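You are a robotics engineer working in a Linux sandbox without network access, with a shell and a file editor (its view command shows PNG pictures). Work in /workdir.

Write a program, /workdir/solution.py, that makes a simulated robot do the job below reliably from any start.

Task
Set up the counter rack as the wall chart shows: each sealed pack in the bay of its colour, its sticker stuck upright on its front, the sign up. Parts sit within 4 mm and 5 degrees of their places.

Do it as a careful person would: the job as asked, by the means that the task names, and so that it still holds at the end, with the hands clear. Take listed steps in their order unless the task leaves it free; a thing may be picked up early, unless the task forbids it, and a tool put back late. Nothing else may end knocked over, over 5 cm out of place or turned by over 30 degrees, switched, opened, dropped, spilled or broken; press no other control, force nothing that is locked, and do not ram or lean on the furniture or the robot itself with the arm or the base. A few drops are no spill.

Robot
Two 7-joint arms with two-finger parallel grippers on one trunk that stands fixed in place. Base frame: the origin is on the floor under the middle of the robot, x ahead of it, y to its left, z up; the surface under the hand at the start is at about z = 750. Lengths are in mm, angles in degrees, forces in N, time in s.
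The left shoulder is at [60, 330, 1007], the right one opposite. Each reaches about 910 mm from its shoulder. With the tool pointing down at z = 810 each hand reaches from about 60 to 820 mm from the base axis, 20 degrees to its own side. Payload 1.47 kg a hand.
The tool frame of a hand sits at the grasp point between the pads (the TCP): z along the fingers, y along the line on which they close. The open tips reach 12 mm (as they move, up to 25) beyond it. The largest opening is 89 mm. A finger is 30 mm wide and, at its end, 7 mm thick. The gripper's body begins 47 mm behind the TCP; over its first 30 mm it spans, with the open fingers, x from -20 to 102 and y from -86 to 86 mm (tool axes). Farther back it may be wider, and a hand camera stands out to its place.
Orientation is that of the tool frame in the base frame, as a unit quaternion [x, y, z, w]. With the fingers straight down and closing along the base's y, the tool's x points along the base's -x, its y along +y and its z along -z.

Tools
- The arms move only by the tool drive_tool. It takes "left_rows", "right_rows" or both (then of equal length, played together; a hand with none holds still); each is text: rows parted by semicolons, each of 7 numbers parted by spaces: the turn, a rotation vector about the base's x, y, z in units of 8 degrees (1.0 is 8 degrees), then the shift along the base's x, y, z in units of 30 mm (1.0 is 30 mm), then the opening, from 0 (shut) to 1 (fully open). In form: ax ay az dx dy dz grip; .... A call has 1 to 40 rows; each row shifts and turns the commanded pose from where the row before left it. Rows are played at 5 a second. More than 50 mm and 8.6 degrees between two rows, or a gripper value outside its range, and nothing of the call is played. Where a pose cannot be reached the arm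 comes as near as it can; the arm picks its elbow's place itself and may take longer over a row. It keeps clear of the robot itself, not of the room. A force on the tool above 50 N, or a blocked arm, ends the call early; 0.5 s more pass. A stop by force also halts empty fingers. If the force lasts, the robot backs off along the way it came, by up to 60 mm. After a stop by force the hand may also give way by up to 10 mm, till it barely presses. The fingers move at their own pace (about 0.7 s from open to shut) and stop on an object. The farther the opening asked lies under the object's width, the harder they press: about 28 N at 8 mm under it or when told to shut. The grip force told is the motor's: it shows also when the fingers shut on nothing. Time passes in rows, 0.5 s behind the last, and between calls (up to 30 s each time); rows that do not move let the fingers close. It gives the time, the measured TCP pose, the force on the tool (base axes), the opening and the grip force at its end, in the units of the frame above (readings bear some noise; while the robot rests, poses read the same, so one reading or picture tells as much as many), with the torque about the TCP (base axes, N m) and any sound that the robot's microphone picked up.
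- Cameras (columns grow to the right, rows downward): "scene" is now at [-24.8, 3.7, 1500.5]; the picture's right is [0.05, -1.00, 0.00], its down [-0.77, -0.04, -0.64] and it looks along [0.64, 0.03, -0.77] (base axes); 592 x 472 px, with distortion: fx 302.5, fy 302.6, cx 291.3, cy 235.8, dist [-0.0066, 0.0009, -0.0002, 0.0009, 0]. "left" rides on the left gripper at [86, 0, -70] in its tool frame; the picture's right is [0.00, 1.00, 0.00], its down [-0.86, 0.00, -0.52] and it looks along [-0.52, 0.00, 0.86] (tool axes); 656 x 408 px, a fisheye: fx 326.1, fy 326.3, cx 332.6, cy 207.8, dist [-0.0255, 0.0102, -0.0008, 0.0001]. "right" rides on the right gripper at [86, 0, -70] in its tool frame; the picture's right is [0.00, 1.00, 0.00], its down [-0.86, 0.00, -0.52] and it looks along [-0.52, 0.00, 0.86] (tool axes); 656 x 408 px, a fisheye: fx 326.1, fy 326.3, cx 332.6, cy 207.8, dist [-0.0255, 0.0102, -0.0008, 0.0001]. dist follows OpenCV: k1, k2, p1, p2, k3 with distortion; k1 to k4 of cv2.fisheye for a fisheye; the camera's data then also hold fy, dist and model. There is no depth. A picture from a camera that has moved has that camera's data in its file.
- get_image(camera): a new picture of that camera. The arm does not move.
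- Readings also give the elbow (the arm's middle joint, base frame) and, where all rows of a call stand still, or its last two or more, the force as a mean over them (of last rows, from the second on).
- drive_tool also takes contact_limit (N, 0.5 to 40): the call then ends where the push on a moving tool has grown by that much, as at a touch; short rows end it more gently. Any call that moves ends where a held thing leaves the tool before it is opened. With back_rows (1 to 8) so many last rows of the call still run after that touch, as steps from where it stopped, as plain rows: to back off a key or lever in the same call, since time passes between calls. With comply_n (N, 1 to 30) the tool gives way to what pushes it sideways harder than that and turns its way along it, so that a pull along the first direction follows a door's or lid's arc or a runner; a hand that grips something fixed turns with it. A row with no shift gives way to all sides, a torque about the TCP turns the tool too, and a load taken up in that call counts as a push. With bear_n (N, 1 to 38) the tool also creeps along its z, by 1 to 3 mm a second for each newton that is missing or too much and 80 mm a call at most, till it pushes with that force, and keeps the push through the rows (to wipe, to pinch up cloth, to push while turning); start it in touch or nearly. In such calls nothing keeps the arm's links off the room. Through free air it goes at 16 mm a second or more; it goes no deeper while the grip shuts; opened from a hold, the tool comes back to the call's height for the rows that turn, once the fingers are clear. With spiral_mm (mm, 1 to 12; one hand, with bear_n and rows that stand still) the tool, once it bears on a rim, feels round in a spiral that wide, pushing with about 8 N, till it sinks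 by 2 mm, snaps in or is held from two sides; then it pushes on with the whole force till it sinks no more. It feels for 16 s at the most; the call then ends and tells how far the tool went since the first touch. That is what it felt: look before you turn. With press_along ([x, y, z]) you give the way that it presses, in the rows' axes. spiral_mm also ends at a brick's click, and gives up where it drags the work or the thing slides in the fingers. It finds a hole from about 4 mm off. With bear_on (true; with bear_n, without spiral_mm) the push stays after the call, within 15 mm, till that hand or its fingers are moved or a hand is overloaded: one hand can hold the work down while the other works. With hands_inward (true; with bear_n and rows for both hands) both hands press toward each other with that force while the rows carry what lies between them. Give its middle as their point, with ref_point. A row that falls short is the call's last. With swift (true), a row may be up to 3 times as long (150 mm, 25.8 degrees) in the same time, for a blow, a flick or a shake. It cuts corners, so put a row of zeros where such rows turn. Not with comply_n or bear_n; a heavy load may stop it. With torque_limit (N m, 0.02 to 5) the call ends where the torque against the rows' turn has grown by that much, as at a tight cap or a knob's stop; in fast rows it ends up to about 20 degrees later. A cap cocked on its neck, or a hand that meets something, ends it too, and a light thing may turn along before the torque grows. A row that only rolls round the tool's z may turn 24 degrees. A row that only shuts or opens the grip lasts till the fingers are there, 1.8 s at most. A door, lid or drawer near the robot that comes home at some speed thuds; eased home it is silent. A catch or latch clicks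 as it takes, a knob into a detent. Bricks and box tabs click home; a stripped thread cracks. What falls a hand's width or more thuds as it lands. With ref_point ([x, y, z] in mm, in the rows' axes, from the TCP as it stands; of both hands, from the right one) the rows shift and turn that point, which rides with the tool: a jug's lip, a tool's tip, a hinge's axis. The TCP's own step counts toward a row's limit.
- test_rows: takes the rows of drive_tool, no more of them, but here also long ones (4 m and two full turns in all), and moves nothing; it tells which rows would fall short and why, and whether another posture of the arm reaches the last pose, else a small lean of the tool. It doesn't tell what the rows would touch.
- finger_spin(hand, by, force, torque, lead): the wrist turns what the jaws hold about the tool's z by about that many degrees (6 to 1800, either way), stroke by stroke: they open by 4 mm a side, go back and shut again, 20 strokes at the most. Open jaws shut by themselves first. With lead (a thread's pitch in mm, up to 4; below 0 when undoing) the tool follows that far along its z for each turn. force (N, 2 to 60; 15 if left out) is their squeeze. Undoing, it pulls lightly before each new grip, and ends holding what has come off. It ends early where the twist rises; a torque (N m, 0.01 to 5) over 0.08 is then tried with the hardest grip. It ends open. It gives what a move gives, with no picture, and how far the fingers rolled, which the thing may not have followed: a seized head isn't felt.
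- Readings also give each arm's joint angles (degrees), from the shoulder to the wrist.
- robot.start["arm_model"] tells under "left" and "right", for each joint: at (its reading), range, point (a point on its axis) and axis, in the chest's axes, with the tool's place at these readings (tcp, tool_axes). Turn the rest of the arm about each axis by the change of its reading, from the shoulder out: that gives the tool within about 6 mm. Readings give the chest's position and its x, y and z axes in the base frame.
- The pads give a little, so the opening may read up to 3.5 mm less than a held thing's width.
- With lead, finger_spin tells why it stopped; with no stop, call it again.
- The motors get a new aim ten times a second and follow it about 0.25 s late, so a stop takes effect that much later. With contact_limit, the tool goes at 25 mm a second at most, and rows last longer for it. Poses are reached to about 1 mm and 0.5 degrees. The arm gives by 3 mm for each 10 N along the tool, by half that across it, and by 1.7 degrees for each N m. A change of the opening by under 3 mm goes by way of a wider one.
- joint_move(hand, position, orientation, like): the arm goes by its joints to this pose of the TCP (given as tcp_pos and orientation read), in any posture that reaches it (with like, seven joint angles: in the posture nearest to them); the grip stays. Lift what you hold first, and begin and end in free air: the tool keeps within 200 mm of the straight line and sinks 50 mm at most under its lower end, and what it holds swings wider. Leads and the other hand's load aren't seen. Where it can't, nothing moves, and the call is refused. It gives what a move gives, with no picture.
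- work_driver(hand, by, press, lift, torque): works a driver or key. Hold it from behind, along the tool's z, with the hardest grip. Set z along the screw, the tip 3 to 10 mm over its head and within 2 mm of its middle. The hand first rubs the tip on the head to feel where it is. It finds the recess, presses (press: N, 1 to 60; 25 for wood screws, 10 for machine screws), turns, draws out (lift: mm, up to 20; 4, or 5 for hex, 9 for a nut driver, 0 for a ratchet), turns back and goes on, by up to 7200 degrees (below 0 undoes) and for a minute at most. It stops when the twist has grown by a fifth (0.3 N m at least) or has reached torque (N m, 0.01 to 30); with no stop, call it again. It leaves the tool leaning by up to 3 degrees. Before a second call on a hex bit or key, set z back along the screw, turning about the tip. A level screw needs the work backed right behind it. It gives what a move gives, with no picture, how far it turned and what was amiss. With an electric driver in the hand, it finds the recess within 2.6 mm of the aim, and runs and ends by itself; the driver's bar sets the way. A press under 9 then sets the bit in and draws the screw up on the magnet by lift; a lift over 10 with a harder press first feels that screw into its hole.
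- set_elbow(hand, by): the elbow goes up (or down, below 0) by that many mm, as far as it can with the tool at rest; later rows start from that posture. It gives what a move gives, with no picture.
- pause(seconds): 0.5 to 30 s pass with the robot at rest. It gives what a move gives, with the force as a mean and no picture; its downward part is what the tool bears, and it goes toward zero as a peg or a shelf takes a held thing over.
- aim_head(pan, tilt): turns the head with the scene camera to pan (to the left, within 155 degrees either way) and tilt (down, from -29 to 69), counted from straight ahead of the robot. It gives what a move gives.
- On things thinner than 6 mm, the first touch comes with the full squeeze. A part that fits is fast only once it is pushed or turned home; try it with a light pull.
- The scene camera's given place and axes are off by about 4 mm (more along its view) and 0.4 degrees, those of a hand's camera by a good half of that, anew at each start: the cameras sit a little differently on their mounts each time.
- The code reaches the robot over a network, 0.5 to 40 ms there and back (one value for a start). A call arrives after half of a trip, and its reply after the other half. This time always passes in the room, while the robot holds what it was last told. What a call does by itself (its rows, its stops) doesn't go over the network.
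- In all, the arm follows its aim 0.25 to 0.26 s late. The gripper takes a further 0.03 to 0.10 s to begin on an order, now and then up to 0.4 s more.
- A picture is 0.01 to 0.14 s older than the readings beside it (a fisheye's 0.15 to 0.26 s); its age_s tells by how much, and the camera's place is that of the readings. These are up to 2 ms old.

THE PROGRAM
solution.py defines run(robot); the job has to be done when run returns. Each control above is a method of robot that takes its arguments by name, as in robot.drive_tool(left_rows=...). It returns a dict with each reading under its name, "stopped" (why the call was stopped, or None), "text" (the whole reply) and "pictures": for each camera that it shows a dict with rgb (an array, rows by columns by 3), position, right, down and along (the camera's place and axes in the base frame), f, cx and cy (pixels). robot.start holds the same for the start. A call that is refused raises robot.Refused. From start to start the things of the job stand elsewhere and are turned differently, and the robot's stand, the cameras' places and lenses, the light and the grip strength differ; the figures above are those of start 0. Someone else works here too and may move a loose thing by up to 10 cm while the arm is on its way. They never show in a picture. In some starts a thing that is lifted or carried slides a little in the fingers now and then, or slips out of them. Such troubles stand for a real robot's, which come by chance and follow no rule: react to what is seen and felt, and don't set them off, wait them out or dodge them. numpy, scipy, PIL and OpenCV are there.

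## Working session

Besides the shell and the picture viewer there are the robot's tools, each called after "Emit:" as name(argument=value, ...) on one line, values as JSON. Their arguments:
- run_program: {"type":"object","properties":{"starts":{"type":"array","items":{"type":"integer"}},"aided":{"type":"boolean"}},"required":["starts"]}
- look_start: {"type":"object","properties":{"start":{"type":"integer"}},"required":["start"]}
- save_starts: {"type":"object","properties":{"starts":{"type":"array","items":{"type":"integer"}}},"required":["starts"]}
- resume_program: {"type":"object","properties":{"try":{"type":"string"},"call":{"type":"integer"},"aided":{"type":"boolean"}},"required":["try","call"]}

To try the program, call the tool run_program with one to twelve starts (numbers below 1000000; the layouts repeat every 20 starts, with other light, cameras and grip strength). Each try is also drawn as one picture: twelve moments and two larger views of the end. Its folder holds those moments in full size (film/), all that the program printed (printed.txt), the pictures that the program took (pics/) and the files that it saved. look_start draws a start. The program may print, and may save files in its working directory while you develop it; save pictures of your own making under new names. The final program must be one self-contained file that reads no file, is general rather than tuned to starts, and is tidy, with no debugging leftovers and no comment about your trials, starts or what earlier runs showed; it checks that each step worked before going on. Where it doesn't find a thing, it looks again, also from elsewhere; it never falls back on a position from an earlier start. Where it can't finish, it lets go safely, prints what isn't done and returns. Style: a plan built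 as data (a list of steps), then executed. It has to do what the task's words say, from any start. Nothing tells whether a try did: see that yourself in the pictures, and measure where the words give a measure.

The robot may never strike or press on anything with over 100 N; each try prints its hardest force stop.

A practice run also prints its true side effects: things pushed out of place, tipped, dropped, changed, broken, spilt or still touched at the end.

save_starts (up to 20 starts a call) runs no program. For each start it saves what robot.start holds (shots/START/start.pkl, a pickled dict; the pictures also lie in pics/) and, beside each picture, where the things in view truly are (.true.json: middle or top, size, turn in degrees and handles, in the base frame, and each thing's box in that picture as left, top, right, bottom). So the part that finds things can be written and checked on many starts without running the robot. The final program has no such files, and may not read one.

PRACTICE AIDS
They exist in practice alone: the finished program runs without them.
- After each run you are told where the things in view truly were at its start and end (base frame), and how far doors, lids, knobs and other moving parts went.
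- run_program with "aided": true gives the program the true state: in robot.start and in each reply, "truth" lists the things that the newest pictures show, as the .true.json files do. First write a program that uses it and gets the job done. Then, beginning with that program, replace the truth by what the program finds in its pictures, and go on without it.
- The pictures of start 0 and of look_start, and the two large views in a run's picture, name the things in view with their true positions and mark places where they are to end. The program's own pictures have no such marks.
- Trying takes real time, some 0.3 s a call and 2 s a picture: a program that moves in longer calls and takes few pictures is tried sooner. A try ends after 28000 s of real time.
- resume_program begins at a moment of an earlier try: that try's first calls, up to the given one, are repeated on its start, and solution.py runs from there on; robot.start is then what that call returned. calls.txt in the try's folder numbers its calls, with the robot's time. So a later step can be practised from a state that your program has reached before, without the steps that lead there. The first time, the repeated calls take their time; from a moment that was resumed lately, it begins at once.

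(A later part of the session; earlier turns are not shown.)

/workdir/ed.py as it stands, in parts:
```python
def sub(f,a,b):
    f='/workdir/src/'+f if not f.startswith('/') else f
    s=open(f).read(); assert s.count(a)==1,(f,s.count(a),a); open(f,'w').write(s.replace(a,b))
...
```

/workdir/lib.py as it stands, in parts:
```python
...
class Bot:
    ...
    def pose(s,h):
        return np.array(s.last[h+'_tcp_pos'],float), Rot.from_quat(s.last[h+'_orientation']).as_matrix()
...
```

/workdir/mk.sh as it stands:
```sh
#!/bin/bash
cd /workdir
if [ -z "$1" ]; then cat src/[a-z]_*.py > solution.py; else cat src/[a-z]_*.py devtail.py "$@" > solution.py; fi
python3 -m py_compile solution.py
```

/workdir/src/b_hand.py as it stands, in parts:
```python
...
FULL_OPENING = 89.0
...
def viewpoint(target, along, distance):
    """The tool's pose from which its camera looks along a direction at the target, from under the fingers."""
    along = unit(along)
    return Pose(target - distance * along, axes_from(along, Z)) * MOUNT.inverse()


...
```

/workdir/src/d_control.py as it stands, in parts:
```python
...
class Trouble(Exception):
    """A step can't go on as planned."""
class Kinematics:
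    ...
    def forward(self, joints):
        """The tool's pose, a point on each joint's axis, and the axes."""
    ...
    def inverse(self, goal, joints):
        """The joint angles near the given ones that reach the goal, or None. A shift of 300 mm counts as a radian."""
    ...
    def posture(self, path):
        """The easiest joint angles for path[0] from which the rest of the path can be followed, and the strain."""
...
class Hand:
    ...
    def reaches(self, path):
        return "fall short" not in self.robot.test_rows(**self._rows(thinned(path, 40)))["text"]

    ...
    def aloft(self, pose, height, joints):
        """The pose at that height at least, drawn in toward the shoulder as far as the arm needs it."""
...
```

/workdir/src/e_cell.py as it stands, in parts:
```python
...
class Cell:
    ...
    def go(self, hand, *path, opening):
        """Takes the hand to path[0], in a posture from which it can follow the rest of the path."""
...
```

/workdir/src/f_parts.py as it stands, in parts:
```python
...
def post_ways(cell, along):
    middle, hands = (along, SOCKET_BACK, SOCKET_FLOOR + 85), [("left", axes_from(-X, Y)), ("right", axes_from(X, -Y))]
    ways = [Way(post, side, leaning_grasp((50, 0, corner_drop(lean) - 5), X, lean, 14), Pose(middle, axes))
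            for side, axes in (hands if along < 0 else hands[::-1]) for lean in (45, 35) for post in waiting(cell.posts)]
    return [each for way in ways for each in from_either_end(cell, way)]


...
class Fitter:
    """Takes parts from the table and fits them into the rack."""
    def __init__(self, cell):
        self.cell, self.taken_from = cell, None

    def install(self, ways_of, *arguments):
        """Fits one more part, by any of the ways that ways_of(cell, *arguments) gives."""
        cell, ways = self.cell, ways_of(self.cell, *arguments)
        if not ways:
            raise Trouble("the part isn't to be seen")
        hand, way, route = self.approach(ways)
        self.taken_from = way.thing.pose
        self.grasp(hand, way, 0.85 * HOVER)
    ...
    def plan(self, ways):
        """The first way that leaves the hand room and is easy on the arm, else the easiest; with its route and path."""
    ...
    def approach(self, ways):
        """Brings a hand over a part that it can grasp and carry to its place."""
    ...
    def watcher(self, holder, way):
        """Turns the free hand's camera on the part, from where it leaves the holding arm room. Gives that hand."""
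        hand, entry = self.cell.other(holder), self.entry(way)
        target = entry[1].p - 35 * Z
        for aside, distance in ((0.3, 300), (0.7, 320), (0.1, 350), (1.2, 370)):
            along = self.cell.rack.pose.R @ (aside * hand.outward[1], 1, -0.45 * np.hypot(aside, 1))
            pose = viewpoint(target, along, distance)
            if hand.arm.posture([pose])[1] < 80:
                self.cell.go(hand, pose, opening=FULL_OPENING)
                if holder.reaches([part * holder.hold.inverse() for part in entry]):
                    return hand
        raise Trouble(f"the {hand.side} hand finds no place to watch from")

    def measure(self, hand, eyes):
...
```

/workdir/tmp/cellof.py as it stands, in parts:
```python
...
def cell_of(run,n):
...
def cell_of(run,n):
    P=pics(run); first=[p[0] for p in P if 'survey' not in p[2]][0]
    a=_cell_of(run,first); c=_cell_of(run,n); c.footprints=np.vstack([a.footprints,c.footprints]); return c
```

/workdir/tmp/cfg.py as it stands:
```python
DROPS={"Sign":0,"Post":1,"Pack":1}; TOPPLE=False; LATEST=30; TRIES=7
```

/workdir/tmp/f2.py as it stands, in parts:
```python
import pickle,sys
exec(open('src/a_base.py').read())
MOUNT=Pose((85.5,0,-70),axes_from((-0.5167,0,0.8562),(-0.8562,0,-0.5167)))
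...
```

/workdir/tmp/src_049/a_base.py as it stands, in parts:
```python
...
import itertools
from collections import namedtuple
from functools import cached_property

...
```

Emit:
run_program(starts=[162,163,164,165,166,167,168,169,170,171])

```text
start 162: the program ran to its end; ended at 692 s after 387 calls; force stops 0; side effects: none; picture: runs/049_start162/film.png
truly, at the start (base frame, mm): counter rack middle [576.0, 125.0, 796.0], turned -88.0 degrees; sealed tart pack middle [516.0, 441.0, 763.0], turned -179.0 degrees; tart sticker middle [563.0, -195.0, 805.0], turned -97.0 degrees; sealed pillow biscuit pack middle [454.0, 294.0, 763.0], turned -180.0 degrees; pillow biscuit sticker middle [551.0, -294.0, 805.0], turned -97.0 degrees; sealed berry biscuit pack middle [424.0, 449.0, 763.0], turned 171.0 degrees; berry biscuit sticker middle [569.0, -145.0, 805.0], turned -97.0 degrees; sealed matcha biscuit pack middle [598.0, 403.0, 763.0], turned 178.0 degrees; matcha biscuit sticker middle [557.0, -244.0, 805.0], turned -97.0 degrees; sign post middle [385.0, 109.0, 757.0], turned -142.0 degrees; sign post middle [476.0, 122.0, 757.0], turned -134.0 degrees; shop sign middle [423.0, -123.0, 776.0], turned -104.0 degrees; sticker stand middle [560.0, -220.0, 780.0], turned -97.0 degrees; mix label middle [685.0, -130.0, 750.0], turned -78.0 degrees; tongs middle [700.0, 76.0, 765.0], turned -84.0 degrees; tart label middle [735.0, -115.0, 750.0], turned -98.0 degrees
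truly, at the end (base frame, mm): counter rack middle [576.0, 125.0, 796.0], turned -88.0 degrees; sealed tart pack middle [568.0, 245.0, 824.0], turned -88.0 degrees; tart sticker middle [556.0, 244.0, 831.0], turned -88.0 degrees; sealed pillow biscuit pack middle [571.0, 163.0, 824.0], turned -88.0 degrees; pillow biscuit sticker middle [560.0, 162.0, 831.0], turned -88.0 degrees; sealed berry biscuit pack middle [574.0, 83.0, 824.0], turned -88.0 degrees; berry biscuit sticker middle [563.0, 82.0, 831.0], turned -88.0 degrees; sealed matcha biscuit pack middle [577.0, 7.0, 824.0], turned -88.0 degrees; matcha biscuit sticker middle [566.0, 6.0, 832.0], turned -88.0 degrees; sign post middle [616.0, 246.0, 847.0], turned -88.0 degrees; sign post middle [626.0, 7.0, 847.0], turned 92.0 degrees; shop sign middle [620.0, 127.0, 940.0], turned -88.0 degrees; blue marker pen middle [697.0, -638.0, 822.0], turned -57.0 degrees
stand the left post: the left hand didn't arrive (stopped in row 14 (left hand): the held thing left the tool; the commanded pose is now the measured one)

start 163: the program ran to its end; ended at 635 s after 361 calls; force stops 0; side effects: none; picture: runs/049_start163/film.png
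truly, at the start (base frame, mm): counter rack middle [534.0, 38.0, 796.0], turned -89.0 degrees; sealed tart pack middle [469.0, 370.0, 763.0], turned -176.0 degrees; tart sticker middle [500.0, -260.0, 805.0], turned -108.0 degrees; sealed pillow biscuit pack middle [371.0, 193.0, 763.0], turned 60.0 degrees; pillow biscuit sticker middle [469.0, -355.0, 805.0], turned -108.0 degrees; sealed berry biscuit pack middle [355.0, 370.0, 763.0], turned 12.0 degrees; berry biscuit sticker middle [515.0, -213.0, 805.0], turned -108.0 degrees; sealed matcha biscuit pack middle [548.0, 303.0, 763.0], turned 178.0 degrees; matcha biscuit sticker middle [484.0, -308.0, 805.0], turned -108.0 degrees; sign post middle [344.0, -41.0, 757.0], turned -116.0 degrees; sign post middle [414.0, -13.0, 757.0], turned -122.0 degrees; shop sign middle [389.0, -290.0, 776.0], turned -97.0 degrees; sticker stand middle [492.0, -284.0, 780.0], turned -108.0 degrees; weighing bowl middle [670.0, 320.0, 784.0], turned -90.0 degrees; mix label middle [635.0, -230.0, 750.0], turned -78.0 degrees
truly, at the end (base frame, mm): counter rack middle [535.0, 38.0, 796.0], turned -89.0 degrees; sealed tart pack middle [529.0, 157.0, 824.0], turned -89.0 degrees; tart sticker middle [518.0, 157.0, 832.0], turned -89.0 degrees; sealed pillow biscuit pack middle [530.0, 78.0, 824.0], turned -89.0 degrees; pillow biscuit sticker middle [518.0, 79.0, 830.0], turned -89.0 degrees; sealed berry biscuit pack middle [531.0, -1.0, 824.0], turned -89.0 degrees; berry biscuit sticker middle [520.0, -2.0, 831.0], turned -89.0 degrees; sealed matcha biscuit pack middle [533.0, -81.0, 824.0], turned -89.0 degrees; matcha biscuit sticker middle [522.0, -81.0, 831.0], turned -89.0 degrees; sign post middle [578.0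, 159.0, 847.0], turned -89.0 degrees; sign post middle [582.0, -81.0, 847.0], turned 91.0 degrees; shop sign middle [579.0, 38.0, 940.0], turned -89.0 degrees; blue marker pen middle [647.0, -738.0, 822.0], turned -57.0 degrees; sticker stand middle [492.0, -284.0, 780.0], turned -108.0 degrees

start 164: the program ran to its end; ended at 669 s after 369 calls; force stops 0; side effects: none; picture: runs/049_start164/film.png
truly, at the start (base frame, mm): counter rack middle [676.0, 18.0, 796.0], turned -89.0 degrees; sealed tart pack middle [613.0, 355.0, 763.0], turned -180.0 degrees; tart sticker middle [699.0, -254.0, 805.0], turned -88.0 degrees; sealed pillow biscuit pack middle [538.0, 181.0, 763.0], turned -153.0 degrees; pillow biscuit sticker middle [703.0, -354.0, 805.0], turned -88.0 degrees; sealed berry biscuit pack middle [539.0, 370.0, 763.0], turned -180.0 degrees; berry biscuit sticker middle [698.0, -205.0, 805.0], turned -88.0 degrees; sealed matcha biscuit pack middle [693.0, 311.0, 763.0], turned -8.0 degrees; matcha biscuit sticker middle [701.0, -304.0, 805.0], turned -88.0 degrees; sign post middle [504.0, 12.0, 757.0], turned -120.0 degrees; sign post middle [566.0, 14.0, 757.0], turned -130.0 degrees; shop sign middle [627.0, -302.0, 776.0], turned -89.0 degrees; blue marker pen middle [797.0, -738.0, 822.0], turned -57.0 degrees; mesh pen holder middle [770.0, -766.0, 796.0], turned -86.0 degrees; blue marker cap middle [797.0, -754.0, 768.0], turned -57.0 degrees
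truly, at the end (base frame, mm): counter rack middle [676.0, 18.0, 796.0], turned -89.0 degrees; sealed tart pack middle [670.0, 138.0, 824.0], turned -89.0 degrees; tart sticker middle [659.0, 139.0, 831.0], turned -89.0 degrees; sealed pillow biscuit pack middle [671.0, 58.0, 824.0], turned -89.0 degrees; pillow biscuit sticker middle [660.0, 57.0, 831.0], turned -89.0 degrees; sealed berry biscuit pack middle [673.0, -22.0, 824.0], turned -89.0 degrees; berry biscuit sticker middle [661.0, -22.0, 831.0], turned -89.0 degrees; sealed matcha biscuit pack middle [674.0, -103.0, 824.0], turned -89.0 degrees; matcha biscuit sticker middle [663.0, -105.0, 831.0], turned -89.0 degrees; sign post middle [719.0, 139.0, 847.0], turned -89.0 degrees; sign post middle [723.0, -101.0, 847.0], turned -89.0 degrees; shop sign middle [722.0, 19.0, 940.0], turned -89.0 degrees; batch card middle [270.0, 828.0, 871.0], turned -4.0 degrees
truly, parts that move: kitchen scale tare button slides from 0 (shut) to 2 (open) mm: -0 at the start, -0 to -0 on the way, -0 at the end

start 165: the program ran to its end; ended at 625 s after 355 calls; force stops 0; side effects: none; picture: runs/049_start165/film.png
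truly, at the start (base frame, mm): counter rack middle [574.0, -42.0, 796.0], turned -93.0 degrees; sealed tart pack middle [505.0, 312.0, 763.0], turned -167.0 degrees; tart sticker middle [567.0, -321.0, 805.0], turned -109.0 degrees; sealed pillow biscuit pack middle [430.0, 144.0, 763.0], turned 15.0 degrees; pillow biscuit sticker middle [534.0, -416.0, 805.0], turned -109.0 degrees; sealed berry biscuit pack middle [414.0, 303.0, 763.0], turned -177.0 degrees; berry biscuit sticker middle [583.0, -274.0, 805.0], turned -109.0 degrees; sealed matcha biscuit pack middle [598.0, 253.0, 763.0], turned 178.0 degrees; matcha biscuit sticker middle [551.0, -369.0, 805.0], turned -109.0 degrees; sign post middle [398.0, -50.0, 757.0], turned -119.0 degrees; sign post middle [468.0, -49.0, 757.0], turned -125.0 degrees; shop sign middle [435.0, -297.0, 776.0], turned -95.0 degrees; sticker stand middle [559.0, -345.0, 780.0], turned -109.0 degrees; mix label middle [685.0, -280.0, 750.0], turned -78.0 degrees; backing paper middle [685.0, -280.0, 750.0], turned -78.0 degrees; tart label middle [735.0, -265.0, 750.0], turned -98.0 degrees
truly, at the end (base frame, mm): counter rack middle [575.0, -42.0, 796.0], turned -93.0 degrees; sealed tart pack middle [577.0, 78.0, 824.0], turned -93.0 degrees; tart sticker middle [565.0, 79.0, 830.0], turned -93.0 degrees; sealed pillow biscuit pack middle [573.0, -2.0, 824.0], turned -93.0 degrees; pillow biscuit sticker middle [562.0, -1.0, 831.0], turned -93.0 degrees; sealed berry biscuit pack middle [569.0, -80.0, 824.0], turned -93.0 degrees; berry biscuit sticker middle [557.0, -81.0, 830.0], turned -93.0 degrees; sealed matcha biscuit pack middle [564.0, -161.0, 824.0], turned -93.0 degrees; matcha biscuit sticker middle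 [552.0, -162.0, 830.0], turned -93.0 degrees; sign post middle [613.0, -164.0, 847.0], turned 87.0 degrees; sign post middle [626.0, 76.0, 847.0], turned -93.0 degrees; shop sign middle [620.0, -44.0, 940.0], turned -93.0 degrees; sticker stand middle [558.0, -345.0, 780.0], turned -109.0 degrees

start 166: the program ran to its end; ended at 605 s after 360 calls; force stops 0; side effects: none; picture: runs/049_start166/film.png
truly, at the start (base frame, mm): counter rack middle [671.0, -26.0, 796.0], turned -93.0 degrees; sealed tart pack middle [609.0, 282.0, 763.0], turned -178.0 degrees; tart sticker middle [616.0, -336.0, 805.0], turned -79.0 degrees; sealed pillow biscuit pack middle [529.0, 126.0, 763.0], turned -172.0 degrees; pillow biscuit sticker middle [635.0, -434.0, 805.0], turned -79.0 degrees; sealed berry biscuit pack middle [517.0, 297.0, 763.0], turned -174.0 degrees; berry biscuit sticker middle [607.0, -287.0, 805.0], turned -79.0 degrees; sealed matcha biscuit pack middle [691.0, 296.0, 763.0], turned 175.0 degrees; matcha biscuit sticker middle [625.0, -385.0, 805.0], turned -79.0 degrees; sign post middle [492.0, -83.0, 757.0], turned -134.0 degrees; sign post middle [564.0, -42.0, 757.0], turned -133.0 degrees; shop sign middle [515.0, -322.0, 776.0], turned -99.0 degrees; sticker stand middle [621.0, -361.0, 780.0], turned -79.0 degrees
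truly, at the end (base frame, mm): counter rack middle [671.0, -26.0, 796.0], turned -93.0 degrees; sealed tart pack middle [674.0, 94.0, 824.0], turned -93.0 degrees; tart sticker middle [663.0, 96.0, 832.0], turned -93.0 degrees; sealed pillow biscuit pack middle [670.0, 15.0, 824.0], turned -93.0 degrees; pillow biscuit sticker middle [659.0, 15.0, 832.0], turned -93.0 degrees; sealed berry biscuit pack middle [666.0, -66.0, 824.0], turned -93.0 degrees; berry biscuit sticker middle [654.0, -66.0, 831.0], turned -93.0 degrees; sealed matcha biscuit pack middle [661.0, -146.0, 824.0], turned -93.0 degrees; matcha biscuit sticker middle [650.0, -146.0, 831.0], turned -93.0 degrees; sign post middle [722.0, 91.0, 847.0], turned 87.0 degrees; sign post middle [710.0, -149.0, 847.0], turned 87.0 degrees; shop sign middle [716.0, -29.0, 940.0], turned -93.0 degrees; batch card middle [270.0, 778.0, 871.0], turned -4.0 degrees; rubber stamp middle [320.0, 948.0, 909.0], turned 5.0 degrees

start 167: the program ran to its end; ended at 599 s after 351 calls; force stops 0; side effects: none; picture: runs/049_start167/film.png
truly, at the start (base frame, mm): counter rack middle [628.0, -66.0, 796.0], turned -92.0 degrees; sealed tart pack middle [539.0, 254.0, 763.0], turned 174.0 degrees; tart sticker middle [668.0, -371.0, 805.0], turned -90.0 degrees; sealed pillow biscuit pack middle [482.0, 109.0, 763.0], turned 125.0 degrees; pillow biscuit sticker middle [668.0, -471.0, 805.0], turned -90.0 degrees; sealed berry biscuit pack middle [451.0, 254.0, 763.0], turned -178.0 degrees; berry biscuit sticker middle [669.0, -321.0, 805.0], turned -90.0 degrees; sealed matcha biscuit pack middle [647.0, 232.0, 763.0], turned 180.0 degrees; matcha biscuit sticker middle [668.0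, -421.0, 805.0], turned -90.0 degrees; sign post middle [458.0, -147.0, 757.0], turned -132.0 degrees; sign post middle [517.0, -62.0, 757.0], turned -123.0 degrees; shop sign middle [539.0, -393.0, 776.0], turned -84.0 degrees; sticker stand middle [668.0, -396.0, 780.0], turned -90.0 degrees; mix label middle [735.0, -330.0, 750.0], turned -78.0 degrees; tongs middle [750.0, -125.0, 765.0], turned -84.0 degrees; tart label middle [785.0, -315.0, 750.0], turned -98.0 degrees
truly, at the end (base frame, mm): counter rack middle [628.0, -66.0, 796.0], turned -92.0 degrees; sealed tart pack middle [630.0, 53.0, 824.0], turned -92.0 degrees; tart sticker middle [618.0, 54.0, 831.0], turned -92.0 degrees; sealed pillow biscuit pack middle [626.0, -26.0, 824.0], turned -92.0 degrees; pillow biscuit sticker middle [615.0, -27.0, 831.0], turned -92.0 degrees; sealed berry biscuit pack middle [623.0, -105.0, 824.0], turned -92.0 degrees; berry biscuit sticker middle [611.0, -106.0, 830.0], turned -92.0 degrees; sealed matcha biscuit pack middle [620.0, -188.0, 824.0], turned -92.0 degrees; matcha biscuit sticker middle [608.0, -187.0, 831.0], turned -92.0 degrees; sign post middle [678.0, 52.0, 847.0], turned -92.0 degrees; sign post middle [669.0, -188.0, 847.0], turned 88.0 degrees; shop sign middle [673.0, -68.0, 940.0], turned -92.0 degrees

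start 168: the program ran to its end; ended at 606 s after 347 calls; force stops 0; side effects: none; picture: runs/049_start168/film.png
truly, at the start (base frame, mm): counter rack middle [613.0, -59.0, 796.0], turned -80.0 degrees; sealed tart pack middle [555.0, 292.0, 763.0], turned 179.0 degrees; tart sticker middle [618.0, -331.0, 805.0], turned -126.0 degrees; sealed pillow biscuit pack middle [474.0, 142.0, 763.0], turned 177.0 degrees; pillow biscuit sticker middle [559.0, -412.0, 805.0], turned -126.0 degrees; sealed berry biscuit pack middle [462.0, 292.0, 763.0], turned 166.0 degrees; berry biscuit sticker middle [647.0, -291.0, 805.0], turned -126.0 degrees; sealed matcha biscuit pack middle [641.0, 209.0, 763.0], turned -179.0 degrees; matcha biscuit sticker middle [588.0, -372.0, 805.0], turned -126.0 degrees; sign post middle [430.0, -39.0, 757.0], turned -114.0 degrees; sign post middle [477.0, -18.0, 757.0], turned -116.0 degrees; shop sign middle [452.0, -318.0, 776.0], turned -81.0 degrees; sticker stand middle [603.0, -352.0, 780.0], turned -126.0 degrees; weighing bowl middle [770.0, 270.0, 784.0], turned -90.0 degrees
truly, at the end (base frame, mm): counter rack middle [614.0, -59.0, 796.0], turned -80.0 degrees; sealed tart pack middle [590.0, 59.0, 824.0], turned -80.0 degrees; tart sticker middle [579.0, 58.0, 831.0], turned -80.0 degrees; sealed pillow biscuit pack middle [603.0, -21.0, 824.0], turned -80.0 degrees; pillow biscuit sticker middle [593.0, -21.0, 832.0], turned -80.0 degrees; sealed berry biscuit pack middle [617.0, -99.0, 824.0], turned -80.0 degrees; berry biscuit sticker middle [606.0, -99.0, 832.0], turned -81.0 degrees; sealed matcha biscuit pack middle [630.0, -177.0, 824.0], turned -80.0 degrees; matcha biscuit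 sticker middle [620.0, -178.0, 833.0], turned -80.0 degrees; sign post middle [638.0, 67.0, 847.0], turned -80.0 degrees; sign post middle [678.0, -169.0, 847.0], turned 100.0 degrees; shop sign middle [658.0, -51.0, 940.0], turned -80.0 degrees
truly, parts that move: kitchen scale tare button slides from 0 (shut) to 2 (open) mm: -0 at the start, -0 to -0 on the way, -0 at the end

start 169: the program ran to its end; ended at 620 s after 364 calls; force stops 0; side effects: none; picture: runs/049_start169/film.png
truly, at the start (base frame, mm): counter rack middle [565.0, -1.0, 796.0], turned -82.0 degrees; sealed tart pack middle [516.0, 318.0, 763.0], turned 178.0 degrees; tart sticker middle [532.0, -318.0, 805.0], turned -67.0 degrees; sealed pillow biscuit pack middle [436.0, 141.0, 763.0], turned -175.0 degrees; pillow biscuit sticker middle [571.0, -410.0, 805.0], turned -67.0 degrees; sealed berry biscuit pack middle [425.0, 274.0, 763.0], turned -177.0 degrees; berry biscuit sticker middle [513.0, -272.0, 805.0], turned -67.0 degrees; sealed matcha biscuit pack middle [592.0, 279.0, 763.0], turned -179.0 degrees; matcha biscuit sticker middle [552.0, -364.0, 805.0], turned -67.0 degrees; sign post middle [386.0, -19.0, 757.0], turned -139.0 degrees; sign post middle [430.0, -40.0, 757.0], turned -113.0 degrees; shop sign middle [439.0, -293.0, 776.0], turned -90.0 degrees; sticker stand middle [542.0, -341.0, 780.0], turned -67.0 degrees; mix label middle [685.0, -280.0, 750.0], turned -78.0 degrees; tongs middle [700.0, -75.0, 765.0], turned -84.0 degrees; tart label middle [735.0, -265.0, 750.0], turned -98.0 degrees
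truly, at the end (base frame, mm): counter rack middle [565.0, -1.0, 796.0], turned -82.0 degrees; sealed tart pack middle [545.0, 118.0, 824.0], turned -82.0 degrees; tart sticker middle [533.0, 118.0, 830.0], turned -82.0 degrees; sealed pillow biscuit pack middle [556.0, 36.0, 824.0], turned -82.0 degrees; pillow biscuit sticker middle [545.0, 36.0, 831.0], turned -82.0 degrees; sealed berry biscuit pack middle [566.0, -40.0, 824.0], turned -82.0 degrees; berry biscuit sticker middle [555.0, -42.0, 830.0], turned -82.0 degrees; sealed matcha biscuit pack middle [577.0, -120.0, 824.0], turned -82.0 degrees; matcha biscuit sticker middle [566.0, -121.0, 832.0], turned -82.0 degrees; sign post middle [625.0, -115.0, 847.0], turned 98.0 degrees; sign post middle [593.0, 123.0, 847.0], turned -82.0 degrees; shop sign middle [609.0, 5.0, 940.0], turned -82.0 degrees; sticker stand middle [542.0, -341.0, 780.0], turned -67.0 degrees

start 170: the program ran to its end; ended at 656 s after 373 calls; force stops 0; side effects: none; picture: runs/049_start170/film.png
truly, at the start (base frame, mm): counter rack middle [632.0, 70.0, 796.0], turned -88.0 degrees; sealed tart pack middle [570.0, 402.0, 763.0], turned 179.0 degrees; tart sticker middle [649.0, -211.0, 805.0], turned -88.0 degrees; sealed pillow biscuit pack middle [489.0, 257.0, 763.0], turned -127.0 degrees; pillow biscuit sticker middle [653.0, -311.0, 805.0], turned -88.0 degrees; sealed berry biscuit pack middle [487.0, 420.0, 763.0], turned 180.0 degrees; berry biscuit sticker middle [647.0, -161.0, 805.0], turned -88.0 degrees; sealed matcha biscuit pack middle [645.0, 333.0, 763.0], turned -178.0 degrees; matcha biscuit sticker middle [651.0, -261.0, 805.0], turned -88.0 degrees; sign post middle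 [454.0, 29.0, 757.0], turned -145.0 degrees; sign post middle [518.0, 8.0, 757.0], turned -129.0 degrees; shop sign middle [512.0, -239.0, 776.0], turned -69.0 degrees; sticker stand middle [650.0, -236.0, 780.0], turned -88.0 degrees; mix label middle [735.0, -180.0, 750.0], turned -78.0 degrees
truly, at the end (base frame, mm): counter rack middle [632.0, 70.0, 796.0], turned -88.0 degrees; sealed tart pack middle [624.0, 187.0, 824.0], turned -88.0 degrees; tart sticker middle [613.0, 187.0, 831.0], turned -88.0 degrees; sealed pillow biscuit pack middle [627.0, 108.0, 824.0], turned -88.0 degrees; pillow biscuit sticker middle [615.0, 108.0, 831.0], turned -88.0 degrees; sealed berry biscuit pack middle [630.0, 30.0, 824.0], turned -88.0 degrees; berry biscuit sticker middle [618.0, 29.0, 831.0], turned -88.0 degrees; sealed matcha biscuit pack middle [632.0, -50.0, 824.0], turned -88.0 degrees; matcha biscuit sticker middle [621.0, -51.0, 831.0], turned -88.0 degrees; sign post middle [673.0, 191.0, 847.0], turned -88.0 degrees; sign post middle [681.0, -49.0, 847.0], turned 92.0 degrees; shop sign middle [677.0, 71.0, 940.0], turned -88.0 degrees

start 171: the program ran to its end; ended at 840 s after 426 calls; force stops 0; side effects: none; picture: runs/049_start171/film.png
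truly, at the start (base frame, mm): counter rack middle [510.0, 74.0, 796.0], turned -97.0 degrees; sealed tart pack middle [473.0, 373.0, 763.0], turned -177.0 degrees; tart sticker middle [485.0, -228.0, 805.0], turned -84.0 degrees; sealed pillow biscuit pack middle [369.0, 237.0, 763.0], turned -173.0 degrees; pillow biscuit sticker middle [496.0, -328.0, 805.0], turned -84.0 degrees; sealed berry biscuit pack middle [379.0, 417.0, 763.0], turned 178.0 degrees; berry biscuit sticker middle [479.0, -178.0, 805.0], turned -84.0 degrees; sealed matcha biscuit pack middle [548.0, 353.0, 763.0], turned 178.0 degrees; matcha biscuit sticker middle [490.0, -278.0, 805.0], turned -84.0 degrees; sign post middle [341.0, 71.0, 757.0], turned -142.0 degrees; sign post middle [395.0, 67.0, 757.0], turned -138.0 degrees; shop sign middle [358.0, -174.0, 776.0], turned -81.0 degrees; sticker stand middle [488.0, -253.0, 780.0], turned -84.0 degrees; mix label middle [635.0, -180.0, 750.0], turned -78.0 degrees; backing paper middle [635.0, -180.0, 750.0], turned -78.0 degrees; tongs middle [650.0, 25.0, 765.0], turned -84.0 degrees
truly, at the end (base frame, mm): counter rack middle [510.0, 74.0, 796.0], turned -97.0 degrees; sealed tart pack middle [522.0, 194.0, 824.0], turned -97.0 degrees; tart sticker middle [511.0, 196.0, 832.0], turned -97.0 degrees; sealed pillow biscuit pack middle [512.0, 115.0, 824.0], turned -97.0 degrees; pillow biscuit sticker middle [501.0, 117.0, 831.0], turned -97.0 degrees; sealed berry biscuit pack middle [502.0, 35.0, 824.0], turned -97.0 degrees; berry biscuit sticker middle [491.0, 37.0, 831.0], turned -97.0 degrees; sealed matcha biscuit pack middle [492.0, -44.0, 824.0], turned -97.0 degrees; matcha biscuit sticker middle [481.0, -43.0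, 831.0], turned -97.0 degrees; sign post middle [335.0, 71.0, 757.0], turned -6.0 degrees; sign post middle [395.0, 67.0, 757.0], turned -138.0 degrees; shop sign middle [358.0, -174.0, 776.0], turned -81.0 degrees; blue marker pen middle [647.0, -688.0, 822.0], turned -57.0 degrees; mesh pen holder middle [620.0, -716.0, 796.0], turned -86.0 degrees
truly, parts that move: kitchen scale tare button slides from 0 (shut) to 2 (open) mm: -0 at the start, -0 to -0 on the way, -0 at the end
stand the left post: it found no way there; nothing moved
stand the left post: it found no way there; nothing moved
stand the left post: it found no way there; nothing moved
stand the left post: it found no way there; nothing moved
stand the left post: it found no way there; nothing moved
Not done: stand the left post
Not done: stand the right post
Not done: put up the sign
```

```bash
cd /workdir; for d in runs/049_*; do echo "== $d"; cut -c1-200 $d/printed.txt; done
```

```text
== runs/049_start162
stand the left post: the left hand didn't arrive (stopped in row 14 (left hand): the held thing left the tool; the commanded pose is now the measured one)
== runs/049_start163
== runs/049_start164
== runs/049_start165
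== runs/049_start166
== runs/049_start167
== runs/049_start168
== runs/049_start169
== runs/049_start170
== runs/049_start171
stand the left post: it found no way there; nothing moved
stand the left post: it found no way there; nothing moved
stand the left post: it found no way there; nothing moved
stand the left post: it found no way there; nothing moved
stand the left post: it found no way there; nothing moved
Not done: stand the left post
Not done: stand the right post
Not done: put up the sign
```

```bash
cd /workdir && grep -n "joint_move" runs/049_start171/calls.txt | tail -40 | cut -c1-330; sed -n 268,300p runs/049_start171/calls.txt | cut -c1-200
```

```text
1:1 1.9 s joint_move
4:4 9.2 s joint_move
13:13 22.2 s joint_move
14:14 27.7 s joint_move
36:36 60.0 s joint_move
58:58 96.6 s joint_move
91:91 151.9 s joint_move
124:124 210.4 s joint_move
159:159 273.2 s joint_move
164:164 282.3 s joint_move
193:193 338.5 s joint_move
198:198 348.0 s joint_move
227:227 400.6 s joint_move
232:232 409.9 s joint_move
261:261 465.0 s joint_move
282:282 511.5 s joint_move
283:283 518.2 s joint_move
286:286 525.8 s joint_move
287:287 532.1 s joint_move
290:290 540.1 s joint_move
295:295 551.5 s joint_move
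316:316 599.0 s joint_move
323:323 610.5 s joint_move
330:330 621.8 s joint_move
331:331 630.3 s joint_move
352:352 676.6 s joint_move
359:359 688.9 s joint_move
362:362 691.8 s joint_move
365:365 699.2 s joint_move
366:366 707.7 s joint_move
387:387 753.7 s joint_move
388:388 760.3 s joint_move
391:391 767.9 s joint_move
392:392 774.2 s joint_move
395:395 782.1 s joint_move
400:400 793.7 s joint_move
421:421 840.4 s joint_move
268 473.3 s pause
269 473.3 s get_image
270 474.8 s drive_tool
271 483.4 s drive_tool
272 485.1 s drive_tool
273 486.7 s drive_tool
274 486.7 s test_rows
275 488.2 s drive_tool
276 497.0 s drive_tool
277 498.3 s drive_tool
278 501.2 s drive_tool
279 502.5 s drive_tool
280 504.4 s drive_tool
281 506.4 s drive_tool
282 511.5 s joint_move
283 518.2 s joint_move
284 519.2 s pause
285 519.2 s get_image
286 525.8 s joint_move
287 532.1 s joint_move
288 533.1 s pause
289 533.1 s get_image
290 540.1 s joint_move
291 541.1 s pause
292 541.1 s get_image
293 541.1 s test_rows
294 543.5 s drive_tool
295 551.5 s joint_move
296 553.2 s drive_tool
297 554.2 s pause
298 554.2 s get_image
299 554.5 s test_rows
300 555.6 s drive_tool
```

```bash
cd /workdir && echo "TRIES=2" > tmp/cfg.py && ./mk.sh tmp/cfg.py
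```

```text
(no output)
```

Emit:
run_program(starts=[171], aided=true)

```text
start 171: the program ran to its end; ended at 601 s after 322 calls; force stops 0; side effects: none; picture: runs/050_start171/film.png
truly, at the start (base frame, mm): counter rack middle [510.0, 74.0, 796.0], turned -97.0 degrees; sealed tart pack middle [473.0, 373.0, 763.0], turned -177.0 degrees; tart sticker middle [485.0, -228.0, 805.0], turned -84.0 degrees; sealed pillow biscuit pack middle [369.0, 237.0, 763.0], turned -173.0 degrees; pillow biscuit sticker middle [496.0, -328.0, 805.0], turned -84.0 degrees; sealed berry biscuit pack middle [379.0, 417.0, 763.0], turned 178.0 degrees; berry biscuit sticker middle [479.0, -178.0, 805.0], turned -84.0 degrees; sealed matcha biscuit pack middle [548.0, 353.0, 763.0], turned 178.0 degrees; matcha biscuit sticker middle [490.0, -278.0, 805.0], turned -84.0 degrees; sign post middle [341.0, 71.0, 757.0], turned -142.0 degrees; sign post middle [395.0, 67.0, 757.0], turned -138.0 degrees; shop sign middle [358.0, -174.0, 776.0], turned -81.0 degrees; sticker stand middle [488.0, -253.0, 780.0], turned -84.0 degrees; mix label middle [635.0, -180.0, 750.0], turned -78.0 degrees; backing paper middle [635.0, -180.0, 750.0], turned -78.0 degrees; tongs middle [650.0, 25.0, 765.0], turned -84.0 degrees
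truly, at the end (base frame, mm): counter rack middle [510.0, 74.0, 796.0], turned -97.0 degrees; sealed tart pack middle [522.0, 194.0, 824.0], turned -97.0 degrees; tart sticker middle [511.0, 195.0, 831.0], turned -97.0 degrees; sealed pillow biscuit pack middle [512.0, 115.0, 824.0], turned -97.0 degrees; pillow biscuit sticker middle [501.0, 117.0, 831.0], turned -97.0 degrees; sealed berry biscuit pack middle [502.0, 35.0, 824.0], turned -97.0 degrees; berry biscuit sticker middle [490.0, 36.0, 830.0], turned -97.0 degrees; sealed matcha biscuit pack middle [492.0, -44.0, 824.0], turned -97.0 degrees; matcha biscuit sticker middle [481.0, -43.0, 832.0], turned -97.0 degrees; sign post middle [339.0, 67.0, 757.0], turned 170.0 degrees; sign post middle [395.0, 67.0, 757.0], turned -138.0 degrees; shop sign middle [358.0, -174.0, 776.0], turned -81.0 degrees; blue marker pen middle [647.0, -688.0, 822.0], turned -57.0 degrees; mesh pen holder middle [620.0, -716.0, 796.0], turned -86.0 degrees
```

```bash
cd /workdir && sed -n '/stand the left post/,$p' runs/050_start171/log.txt | cut -c1-220 | head -70
```

```text
E >> stand the left post
E plan ('post', 'left', 'lean 45', 37)
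  #263 drive r park/go [ 329 -561 1081] F [0.2, -0.5, -0.5] w 7.9  
  #264 drive l approach/hover/go [ 421   77 1024] F [0.6, 0.3, -1.4] w 32.1  
  #265 joint l approach/hover/go/swing [ 350  137 1025] F [0.2, -0.3, 0.3] w 32.1  [ 56 -42 -40 147  22  58 -87]
  #266 drive l hover/go [349 135 849] F [-0.5, -0.2, -0.2] w 32.1  
  #268 pic l approach/hover/look
E recog post True fit 0.78 like 0.59 moved [1.2 0.2] err [-0.7  0.6  0. ] y43.2 t0/90
E find post False False err [-0.7  0.6  0. ] y43.2 t0/90
  #270 drive l install/grasp [351 137 839] F [0.1, 0.3, -0.5] w 32.1  
  #271 drive l install/grasp/feel [351 139 781] F [-0.6, 0.1, -0.3] w 32.1  
  #273 pic l lies_between_fingers/look
E between post True fit 1.00 [0.7 0.1] err [-0.7  0.6  0. ] y43.2 t0/90
  #274 drive l install/grasp/grip [351 139 781] F [-0.4, 0.0, 0.5] w 14.0  
  #275 drive l carry_out/install [ 548  200 1055] F [0.0, -0.3, -0.1] w 14.0  
  #276 drive l carry_out/install [ 572  209 1044] F [0.6, -0.4, -0.1] w 14.0  
  #277 drive r install/watcher/go [ 328 -559 1185] F [-0.2, 0.1, 0.0] w 88.9  
  #278 joint_move REFUSED it found no way there; nothing moved
E >> stand the left post: it found no way there; nothing moved
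  #280 drive r park/go [ 331 -559 1082] F [0.4, 0.6, -0.7] w 88.9  
  #281 drive l put_down/carry [362 140 848] F [0.8, -0.5, 0.0] w 14.0  
  #282 drive l put_down/carry [349 137 830] F [0.1, 0.4, -0.2] w 14.0  
  #283 drive l clear_hands/put_down/feel [351 137 781] F [-1.0, 0.0, -0.5] w 14.0  
  #284 drive l put_down/let_go/grip [351 137 781] F [0.0, 0.1, -0.1] w 30.2  
  #285 drive l let_go/back_off [357 176 821] F [-0.2, -0.5, 1.2] w 30.2  
  #286 drive l clear_hands/park/go [ 357  177 1025] F [0.2, -0.2, -0.8] w 30.2  
  #287 joint l clear_hands/park/go/swing [ 330  560 1080] F [-0.7, -0.4, 0.5] w 30.2  [-55 -25  11 122   5  82 135]
  #288 joint r carry_out/survey/go/swing [ 510 -230 1050] F [-0.3, 0.2, -0.5] w 88.9  [  65   -6  -50  108   -5   76 -164]
  #290 pic r carry_out/survey/look
  #291 joint r survey/park/go/swing [ 330 -560 1079] F [0.0, 0.1, -0.3] w 88.9  [-56 -25  12 122   5  82 134]
  #292 joint l carry_out/survey/go/swing [ 510  100 1050] F [0.1, -0.3, 0.2] w 30.2  [  25    5    2   97    0   78 -152]
  #294 pic l carry_out/survey/look
  #295 joint l carry_out/survey/go/swing [ 510  390 1050] F [-0.3, -0.4, 0.0] w 30.2  [-69 -10  57 109   9  77 165]
  #297 pic l carry_out/survey/look
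  #299 drive l park/go [ 328  559 1080] F [-0.1, -0.4, -0.3] w 89.0  
E recog rack True fit 0.76 like 0.68 moved [1.2 0. ] err [ 1.9 -0.8  0. ] y-0.3 t0/0
E find rack False False err [ 1.9 -0.8  0. ] y-0.3 t0/0
E recog rack True fit 0.77 like 0.67 moved [0.3 0. ] err [ 2.1 -0.9  0. ] y-0.3 t0/0
E recog sign True fit 0.52 like 0.69 moved [10.4  3.4] err [-10.9  -1.8   0. ] y-2.9 t0/0
E find sign False False err [-10.9  -1.8   0. ] y-2.9 t0/0
E recog sticker stand True fit 0.71 like 0.75 moved [0.4 0.9] err ?
E find sticker stand False False err ?
E recog bowl True fit 0.94 like 0.75 moved [1.  0.1] err [-2.5 -3.3  0. ] y-89.8 t0/0
E recog post True fit 0.98 like 0.74 moved [0.6 0.4] err [-1.3  1.2  0. ] y46.8 t0/90
E recog post True fit 0.97 like 0.73 moved [4.1 0.4] err [-3.3  1.4  0. ] y-83.2 t0/90
E plan ('post', 'left', 'lean 45', 37)
  #300 joint l approach/hover/go/swing [ 349  134 1025] F [-0.5, -0.7, -0.3] w 89.0  [  36  -33  -23  146   36   65 -100]
  #301 drive l hover/go [349 134 850] F [-0.3, 0.2, 0.1] w 31.6  
  #303 pic l approach/hover/look
E recog post True fit 0.90 like 0.59 moved [2.2 0.3] err [-1.5  0.2  0. ] y-82.9 t0/90
E find post False False err [-1.5  0.2  0. ] y-82.9 t0/90
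  #305 drive l install/grasp [350 135 840] F [-1.0, -0.1, 0.8] w 31.6  
  #306 drive l install/grasp/feel [350 136 780] F [0.2, 0.2, -0.7] w 31.6  
  #308 pic l lies_between_fingers/look
E between post True fit 0.97 [0.5 0. ] err [-1.5  0.2  0. ] y-82.9 t0/90
  #309 drive l install/grasp/grip [350 135 780] F [0.0, -0.3, -0.1] w 13.9  
  #310 drive l carry_out/install [ 547  200 1053] F [0.1, -0.1, -0.1] w 13.9  
  #311 drive l carry_out/install [ 572  210 1044] F [-0.3, -0.1, -1.0] w 13.9  
  #312 drive r install/watcher/go [ 330 -561 1188] F [-0.3, -0.7, 0.2] w 88.9  
  #313 joint_move REFUSED it found no way there; nothing moved
E >> stand the left post: it found no way there; nothing moved
E >> take the hands clear
  #315 drive r park/go [ 330 -558 1080] F [-0.3, 0.2, 0.6] w 88.9  
  #316 drive l put_down/carry [355 135 836] F [-0.8, -0.1, -0.6] w 13.9  
  #317 drive l put_down/carry [349 134 830] F [0.7, -0.1, 0.3] w 13.9  
  #318 drive l clear_hands/put_down/feel [349 135 780] F [-0.8, 1.2, -0.8] w 13.9  
  #319 drive l put_down/let_go/grip [349 135 780] F [-0.1, -0.3, -0.3] w 30.1  
  #320 drive l let_go/back_off [356 173 818] F [-0.2, -0.3, 0.2] w 30.1  
  #321 drive l clear_hands/park/go [ 357  173 1025] F [-0.3, 0.2, 0.3] w 30.1  
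  #322 joint l clear_hands/park/go/swing [ 330  560 1081] F [0.0, 0.2, -0.3] w 30.1  [-55 -25  11 122   5  82 135]
```

```bash
cd /workdir && cat > tmp/g7.py <<'E'
exec(open('tmp/cellof.py').read())
run='050_start171'; cell=cell_of(run,273); f=Fitter(cell)
way=post_ways(cell,-120); way,route,path=f.plan(way)
L,R=cell.hands['left'],cell.hands['right']
j=L.joints
for g in path[1:-2]: j=L.arm.inverse(g,j)
print('left joints',j,'points',L.arm.forward(j)[1].round())
entry=f.entry(way); target=entry[1].p-35*Z
for aside,distance in ((0.3, 300), (0.7, 320), (0.1, 350), (1.2, 370)):
    along = cell.rack.pose.R @ (aside * R.outward[1], 1, -0.45 * np.hypot(aside, 1)); pose=viewpoint(target,along,distance)
    joints,s=R.arm.posture([pose]); print(aside,pose.p,s,joints)
    if joints is not None:
        p,jj=R.aloft(pose,1188,joints); print('   aloft',p.p,p.z,jj,R.arm.forward(jj)[1].round()[3:].tolist())
E
./py tmp/g7.py; grep -h "watcher/go/swing" runs/04[0-8]*/log.txt | cut -c1-140 | sort -t'[' -k2 | head -8; grep -l REFUSED runs/0[2-4]*/log.txt
```

```text
left joints [-127.21  -34.23  101.27   93.93   70.18  107.79   55.39] points [[  60.  330. 1007.]
 [  60.  330. 1007.]
 [ 160.  199. 1249.]
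 [ 206.  223. 1243.]
 [ 529.  360. 1250.]
 [ 529.  360. 1250.]
 [ 586.  314. 1151.]]
0.3 [408.62 159.52 971.16] 0.2993052120138095 [ 57.52  12.2    4.49 109.8  -42.43  43.52 -99.89]
   aloft [ 408.62  159.52 1188.  ] [ 0.56  0.09 -0.82] [  55.87    9.24    9.84   80.15  -31.31   72.2  -119.27] [[108.0, -244.0, 1288.0], [251.0, 66.0, 1370.0], [251.0, 66.0, 1370.0], [324.0, 146.0, 1311.0]]
0.7 [408.99 101.78 979.37] 0.1772543286232258 [  50.52   -0.89    2.66  127.85  -34.98   25.16 -126.24]
   aloft [ 408.99  101.78 1188.  ] [ 0.5   0.26 -0.82] [  47.92   -7.08    8.    101.37  -17.92   55.76 -145.38] [[65.0, -314.0, 1304.0], [259.0, -26.0, 1355.0], [259.0, -26.0, 1355.0], [333.0, 62.0, 1311.0]]
0.1 [360.91 192.01 991.68] 0.5137675196980351 [ 63.83  16.94   7.71  98.41 -41.36  60.44 -87.71]
   aloft [ 360.91  192.01 1188.  ] [ 0.57 -0.02 -0.82] [  65.52   18.49    9.96   65.97  -36.74   87.06 -104.62] [[111.0, -197.0, 1268.0], [203.0, 123.0, 1380.0], [203.0, 123.0, 1380.0], [276.0, 194.0, 1311.0]]
1.2 [403.35  31.52 999.89] 2.99315445052983 [  91.7   -20.22  -44.9   139.5   -38.68   24.17 -147.36]
   aloft [ 403.35   31.52 1188.  ] [ 0.42  0.39 -0.82] [  97.6   -27.4   -38.14  113.7   -30.21   56.34 -155.44] [[105.0, -423.0, 1286.0], [280.0, -126.0, 1352.0], [280.0, -126.0, 1352.0], [341.0, -27.0, 1311.0]]
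  #311 joint l install/watcher/go/swing [ 392   16 1187] F [-0.9, 0.4, 0.0] w 88.8  [  50  -26    0  119  -17   56 -149]
  #276 joint r install/watcher/go/swing [ 409  159 1186] F [-1.1, -0.3, -0.3] w 88.9  [  54    9   12   81  -32   72 -119]
  #310 joint l install/watcher/go/swing [ 411 -105 1187] F [0.3, 0.3, -0.4] w 88.9  [  48   -4   10   98  -23   60 -135]
  #650 joint l install/watcher/go/swing [ 412 -106 1187] F [-0.4, -0.1, 0.5] w 88.8  [  36   -4   22   98  -22   60 -136]
  #513 joint r install/watcher/go/swing [ 420   40 1189] F [0.1, 0.4, 0.4] w 89.0  [  40  -13   13  106  -21   60 -135]
  #265 joint r install/watcher/go/swing [ 421   40 1187] F [-0.1, -0.1, 0.6] w 88.6  [  41  -12   11  106  -22   60 -135]
  #255 joint r install/watcher/go/swing [ 421  109 1186] F [-0.3, 0.2, 0.4] w 88.9  [  36   -2   22   95  -24   61 -133]
  #152 joint r install/watcher/go/swing [ 421  109 1187] F [-0.3, 0.5, 0.3] w 88.9  [  30   -2   28   95  -23   61 -134]
runs/030_start77/log.txt
runs/037_start117/log.txt
```

```bash
cd /workdir && for r in 030_start77 037_start117; do grep -B7 -A3 -m1 REFUSED runs/$r/log.txt | cut -c1-170; echo; done; grep -h "watcher" runs/0[34]*/log.txt | grep test | cut -c1-200 | head; grep -c "no place to watch" runs/0[34]*/log.txt | grep -v ":0"
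```

```text
  #319 drive r approach/drag/press [419 -36 788] F [-1.3, -0.9, 3.6] w 0.0  
  #320 drive r approach/drag/press [389 -37 788] F [1.5, -0.5, 3.6] w 0.0  
  #321 drive r approach/drag [389 -37 856] F [-0.5, -0.2, -0.4] w 0.0  
  #323 pic r approach/drag/look
E recog post True fit 1.00 like 0.74 moved [1.8 4.9] err [0.4 0.7 0. ] y-11.4 t0/90
E plan ('post', 'right', 'lean 45', 25)
  #324 drive r hover/go [ 389  -36 1054] F [-0.3, -1.1, -0.4] w 32.1  
  #325 joint_move REFUSED it found no way there; nothing moved
E >> stand the right post: it found no way there; nothing moved
  #326 joint r clear_hands/park/go/swing [ 330 -560 1080] F [-0.3, 0.0, -0.2] w 32.1  [-55 -25  12 122   5  82 134]
  #327 joint r carry_out/survey/go/swing [ 510 -230 1057] F [0.2, -0.9, 0.2] w 32.1  [  65   -6  -50  106   -4   78 -164]

  #294 drive r approach/drag/press [424 -38 788] F [-0.8, -1.6, 5.8] w 0.0  
  #295 drive r approach/drag/press [398 -23 788] F [0.3, -0.9, 4.3] w 0.0  
  #296 drive r approach/drag [397 -22 858] F [-0.2, 0.4, -0.7] w 0.0  
  #298 pic r approach/drag/look
E recog post True fit 0.80 like 0.70 moved [1.2 1.5] err [-1.  -0.7  0. ] y-35.9 t0/90
E plan ('post', 'right', 'lean 45', 25)
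  #299 drive r approach/hover/go [ 397  -23 1055] F [0.3, -0.8, 0.6] w 32.0  
  #300 joint_move REFUSED it found no way there; nothing moved
E >> stand the right post: it found no way there; nothing moved
  #301 joint r clear_hands/park/go/swing [ 330 -560 1080] F [0.2, 0.1, 0.2] w 32.0  [-56 -25  12 122   5  82 134]
  #302 joint r carry_out/survey/go/swing [ 510 -229 1057] F [-0.2, 0.1, -0.5] w 32.0  [  65   -6  -50  106   -4   78 -164]
```

```bash
cd /workdir && cat > tmp/e.py <<'E'
from ed import *
sub('a_base.py','from collections import namedtuple\n','from collections import Counter, namedtuple\nfrom contextlib import suppress\n')
sub('f_parts.py','''            if hand.arm.posture([pose])[1] < 80:
                self.cell.go(hand, pose, opening=FULL_OPENING)
                if holder.reaches([part * holder.hold.inverse() for part in entry]):
                    return hand
''','''            if hand.arm.posture([pose])[1] < 80:
                with suppress(hand.robot.Refused):
                    self.cell.go(hand, pose, opening=FULL_OPENING)
                    if holder.reaches([part * holder.hold.inverse() for part in entry]):
                        return hand
''')
sub('f_parts.py','''        self.cell, self.taken_from = cell, None

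    def install(self, ways_of, *arguments):
        """Fits one more part, by any of the ways that ways_of(cell, *arguments) gives."""
        cell, ways = self.cell, ways_of(self.cell, *arguments)
        if not ways:
            raise Trouble("the part isn't to be seen")
        hand, way, route = self.approach(ways)
''','''        self.cell, self.taken_from, self.tries = cell, None, Counter()

    def install(self, ways_of, *arguments):
        """Fits one more part, by any of the ways that ways_of(cell, *arguments) gives.

        A part and hand that have failed twice together make way for others."""
        cell = self.cell
        ways = sorted(ways_of(cell, *arguments), key=lambda way: self.tries[way.thing, way.side] // 2)
        if not ways:
            raise Trouble("the part isn't to be seen")
        hand, way, route = self.approach(ways)
        self.tries[way.thing, way.side] += 1
''')
E
PYTHONPATH=. python3 tmp/e.py; ./mk.sh /dev/null
```

```text
(no output)
```

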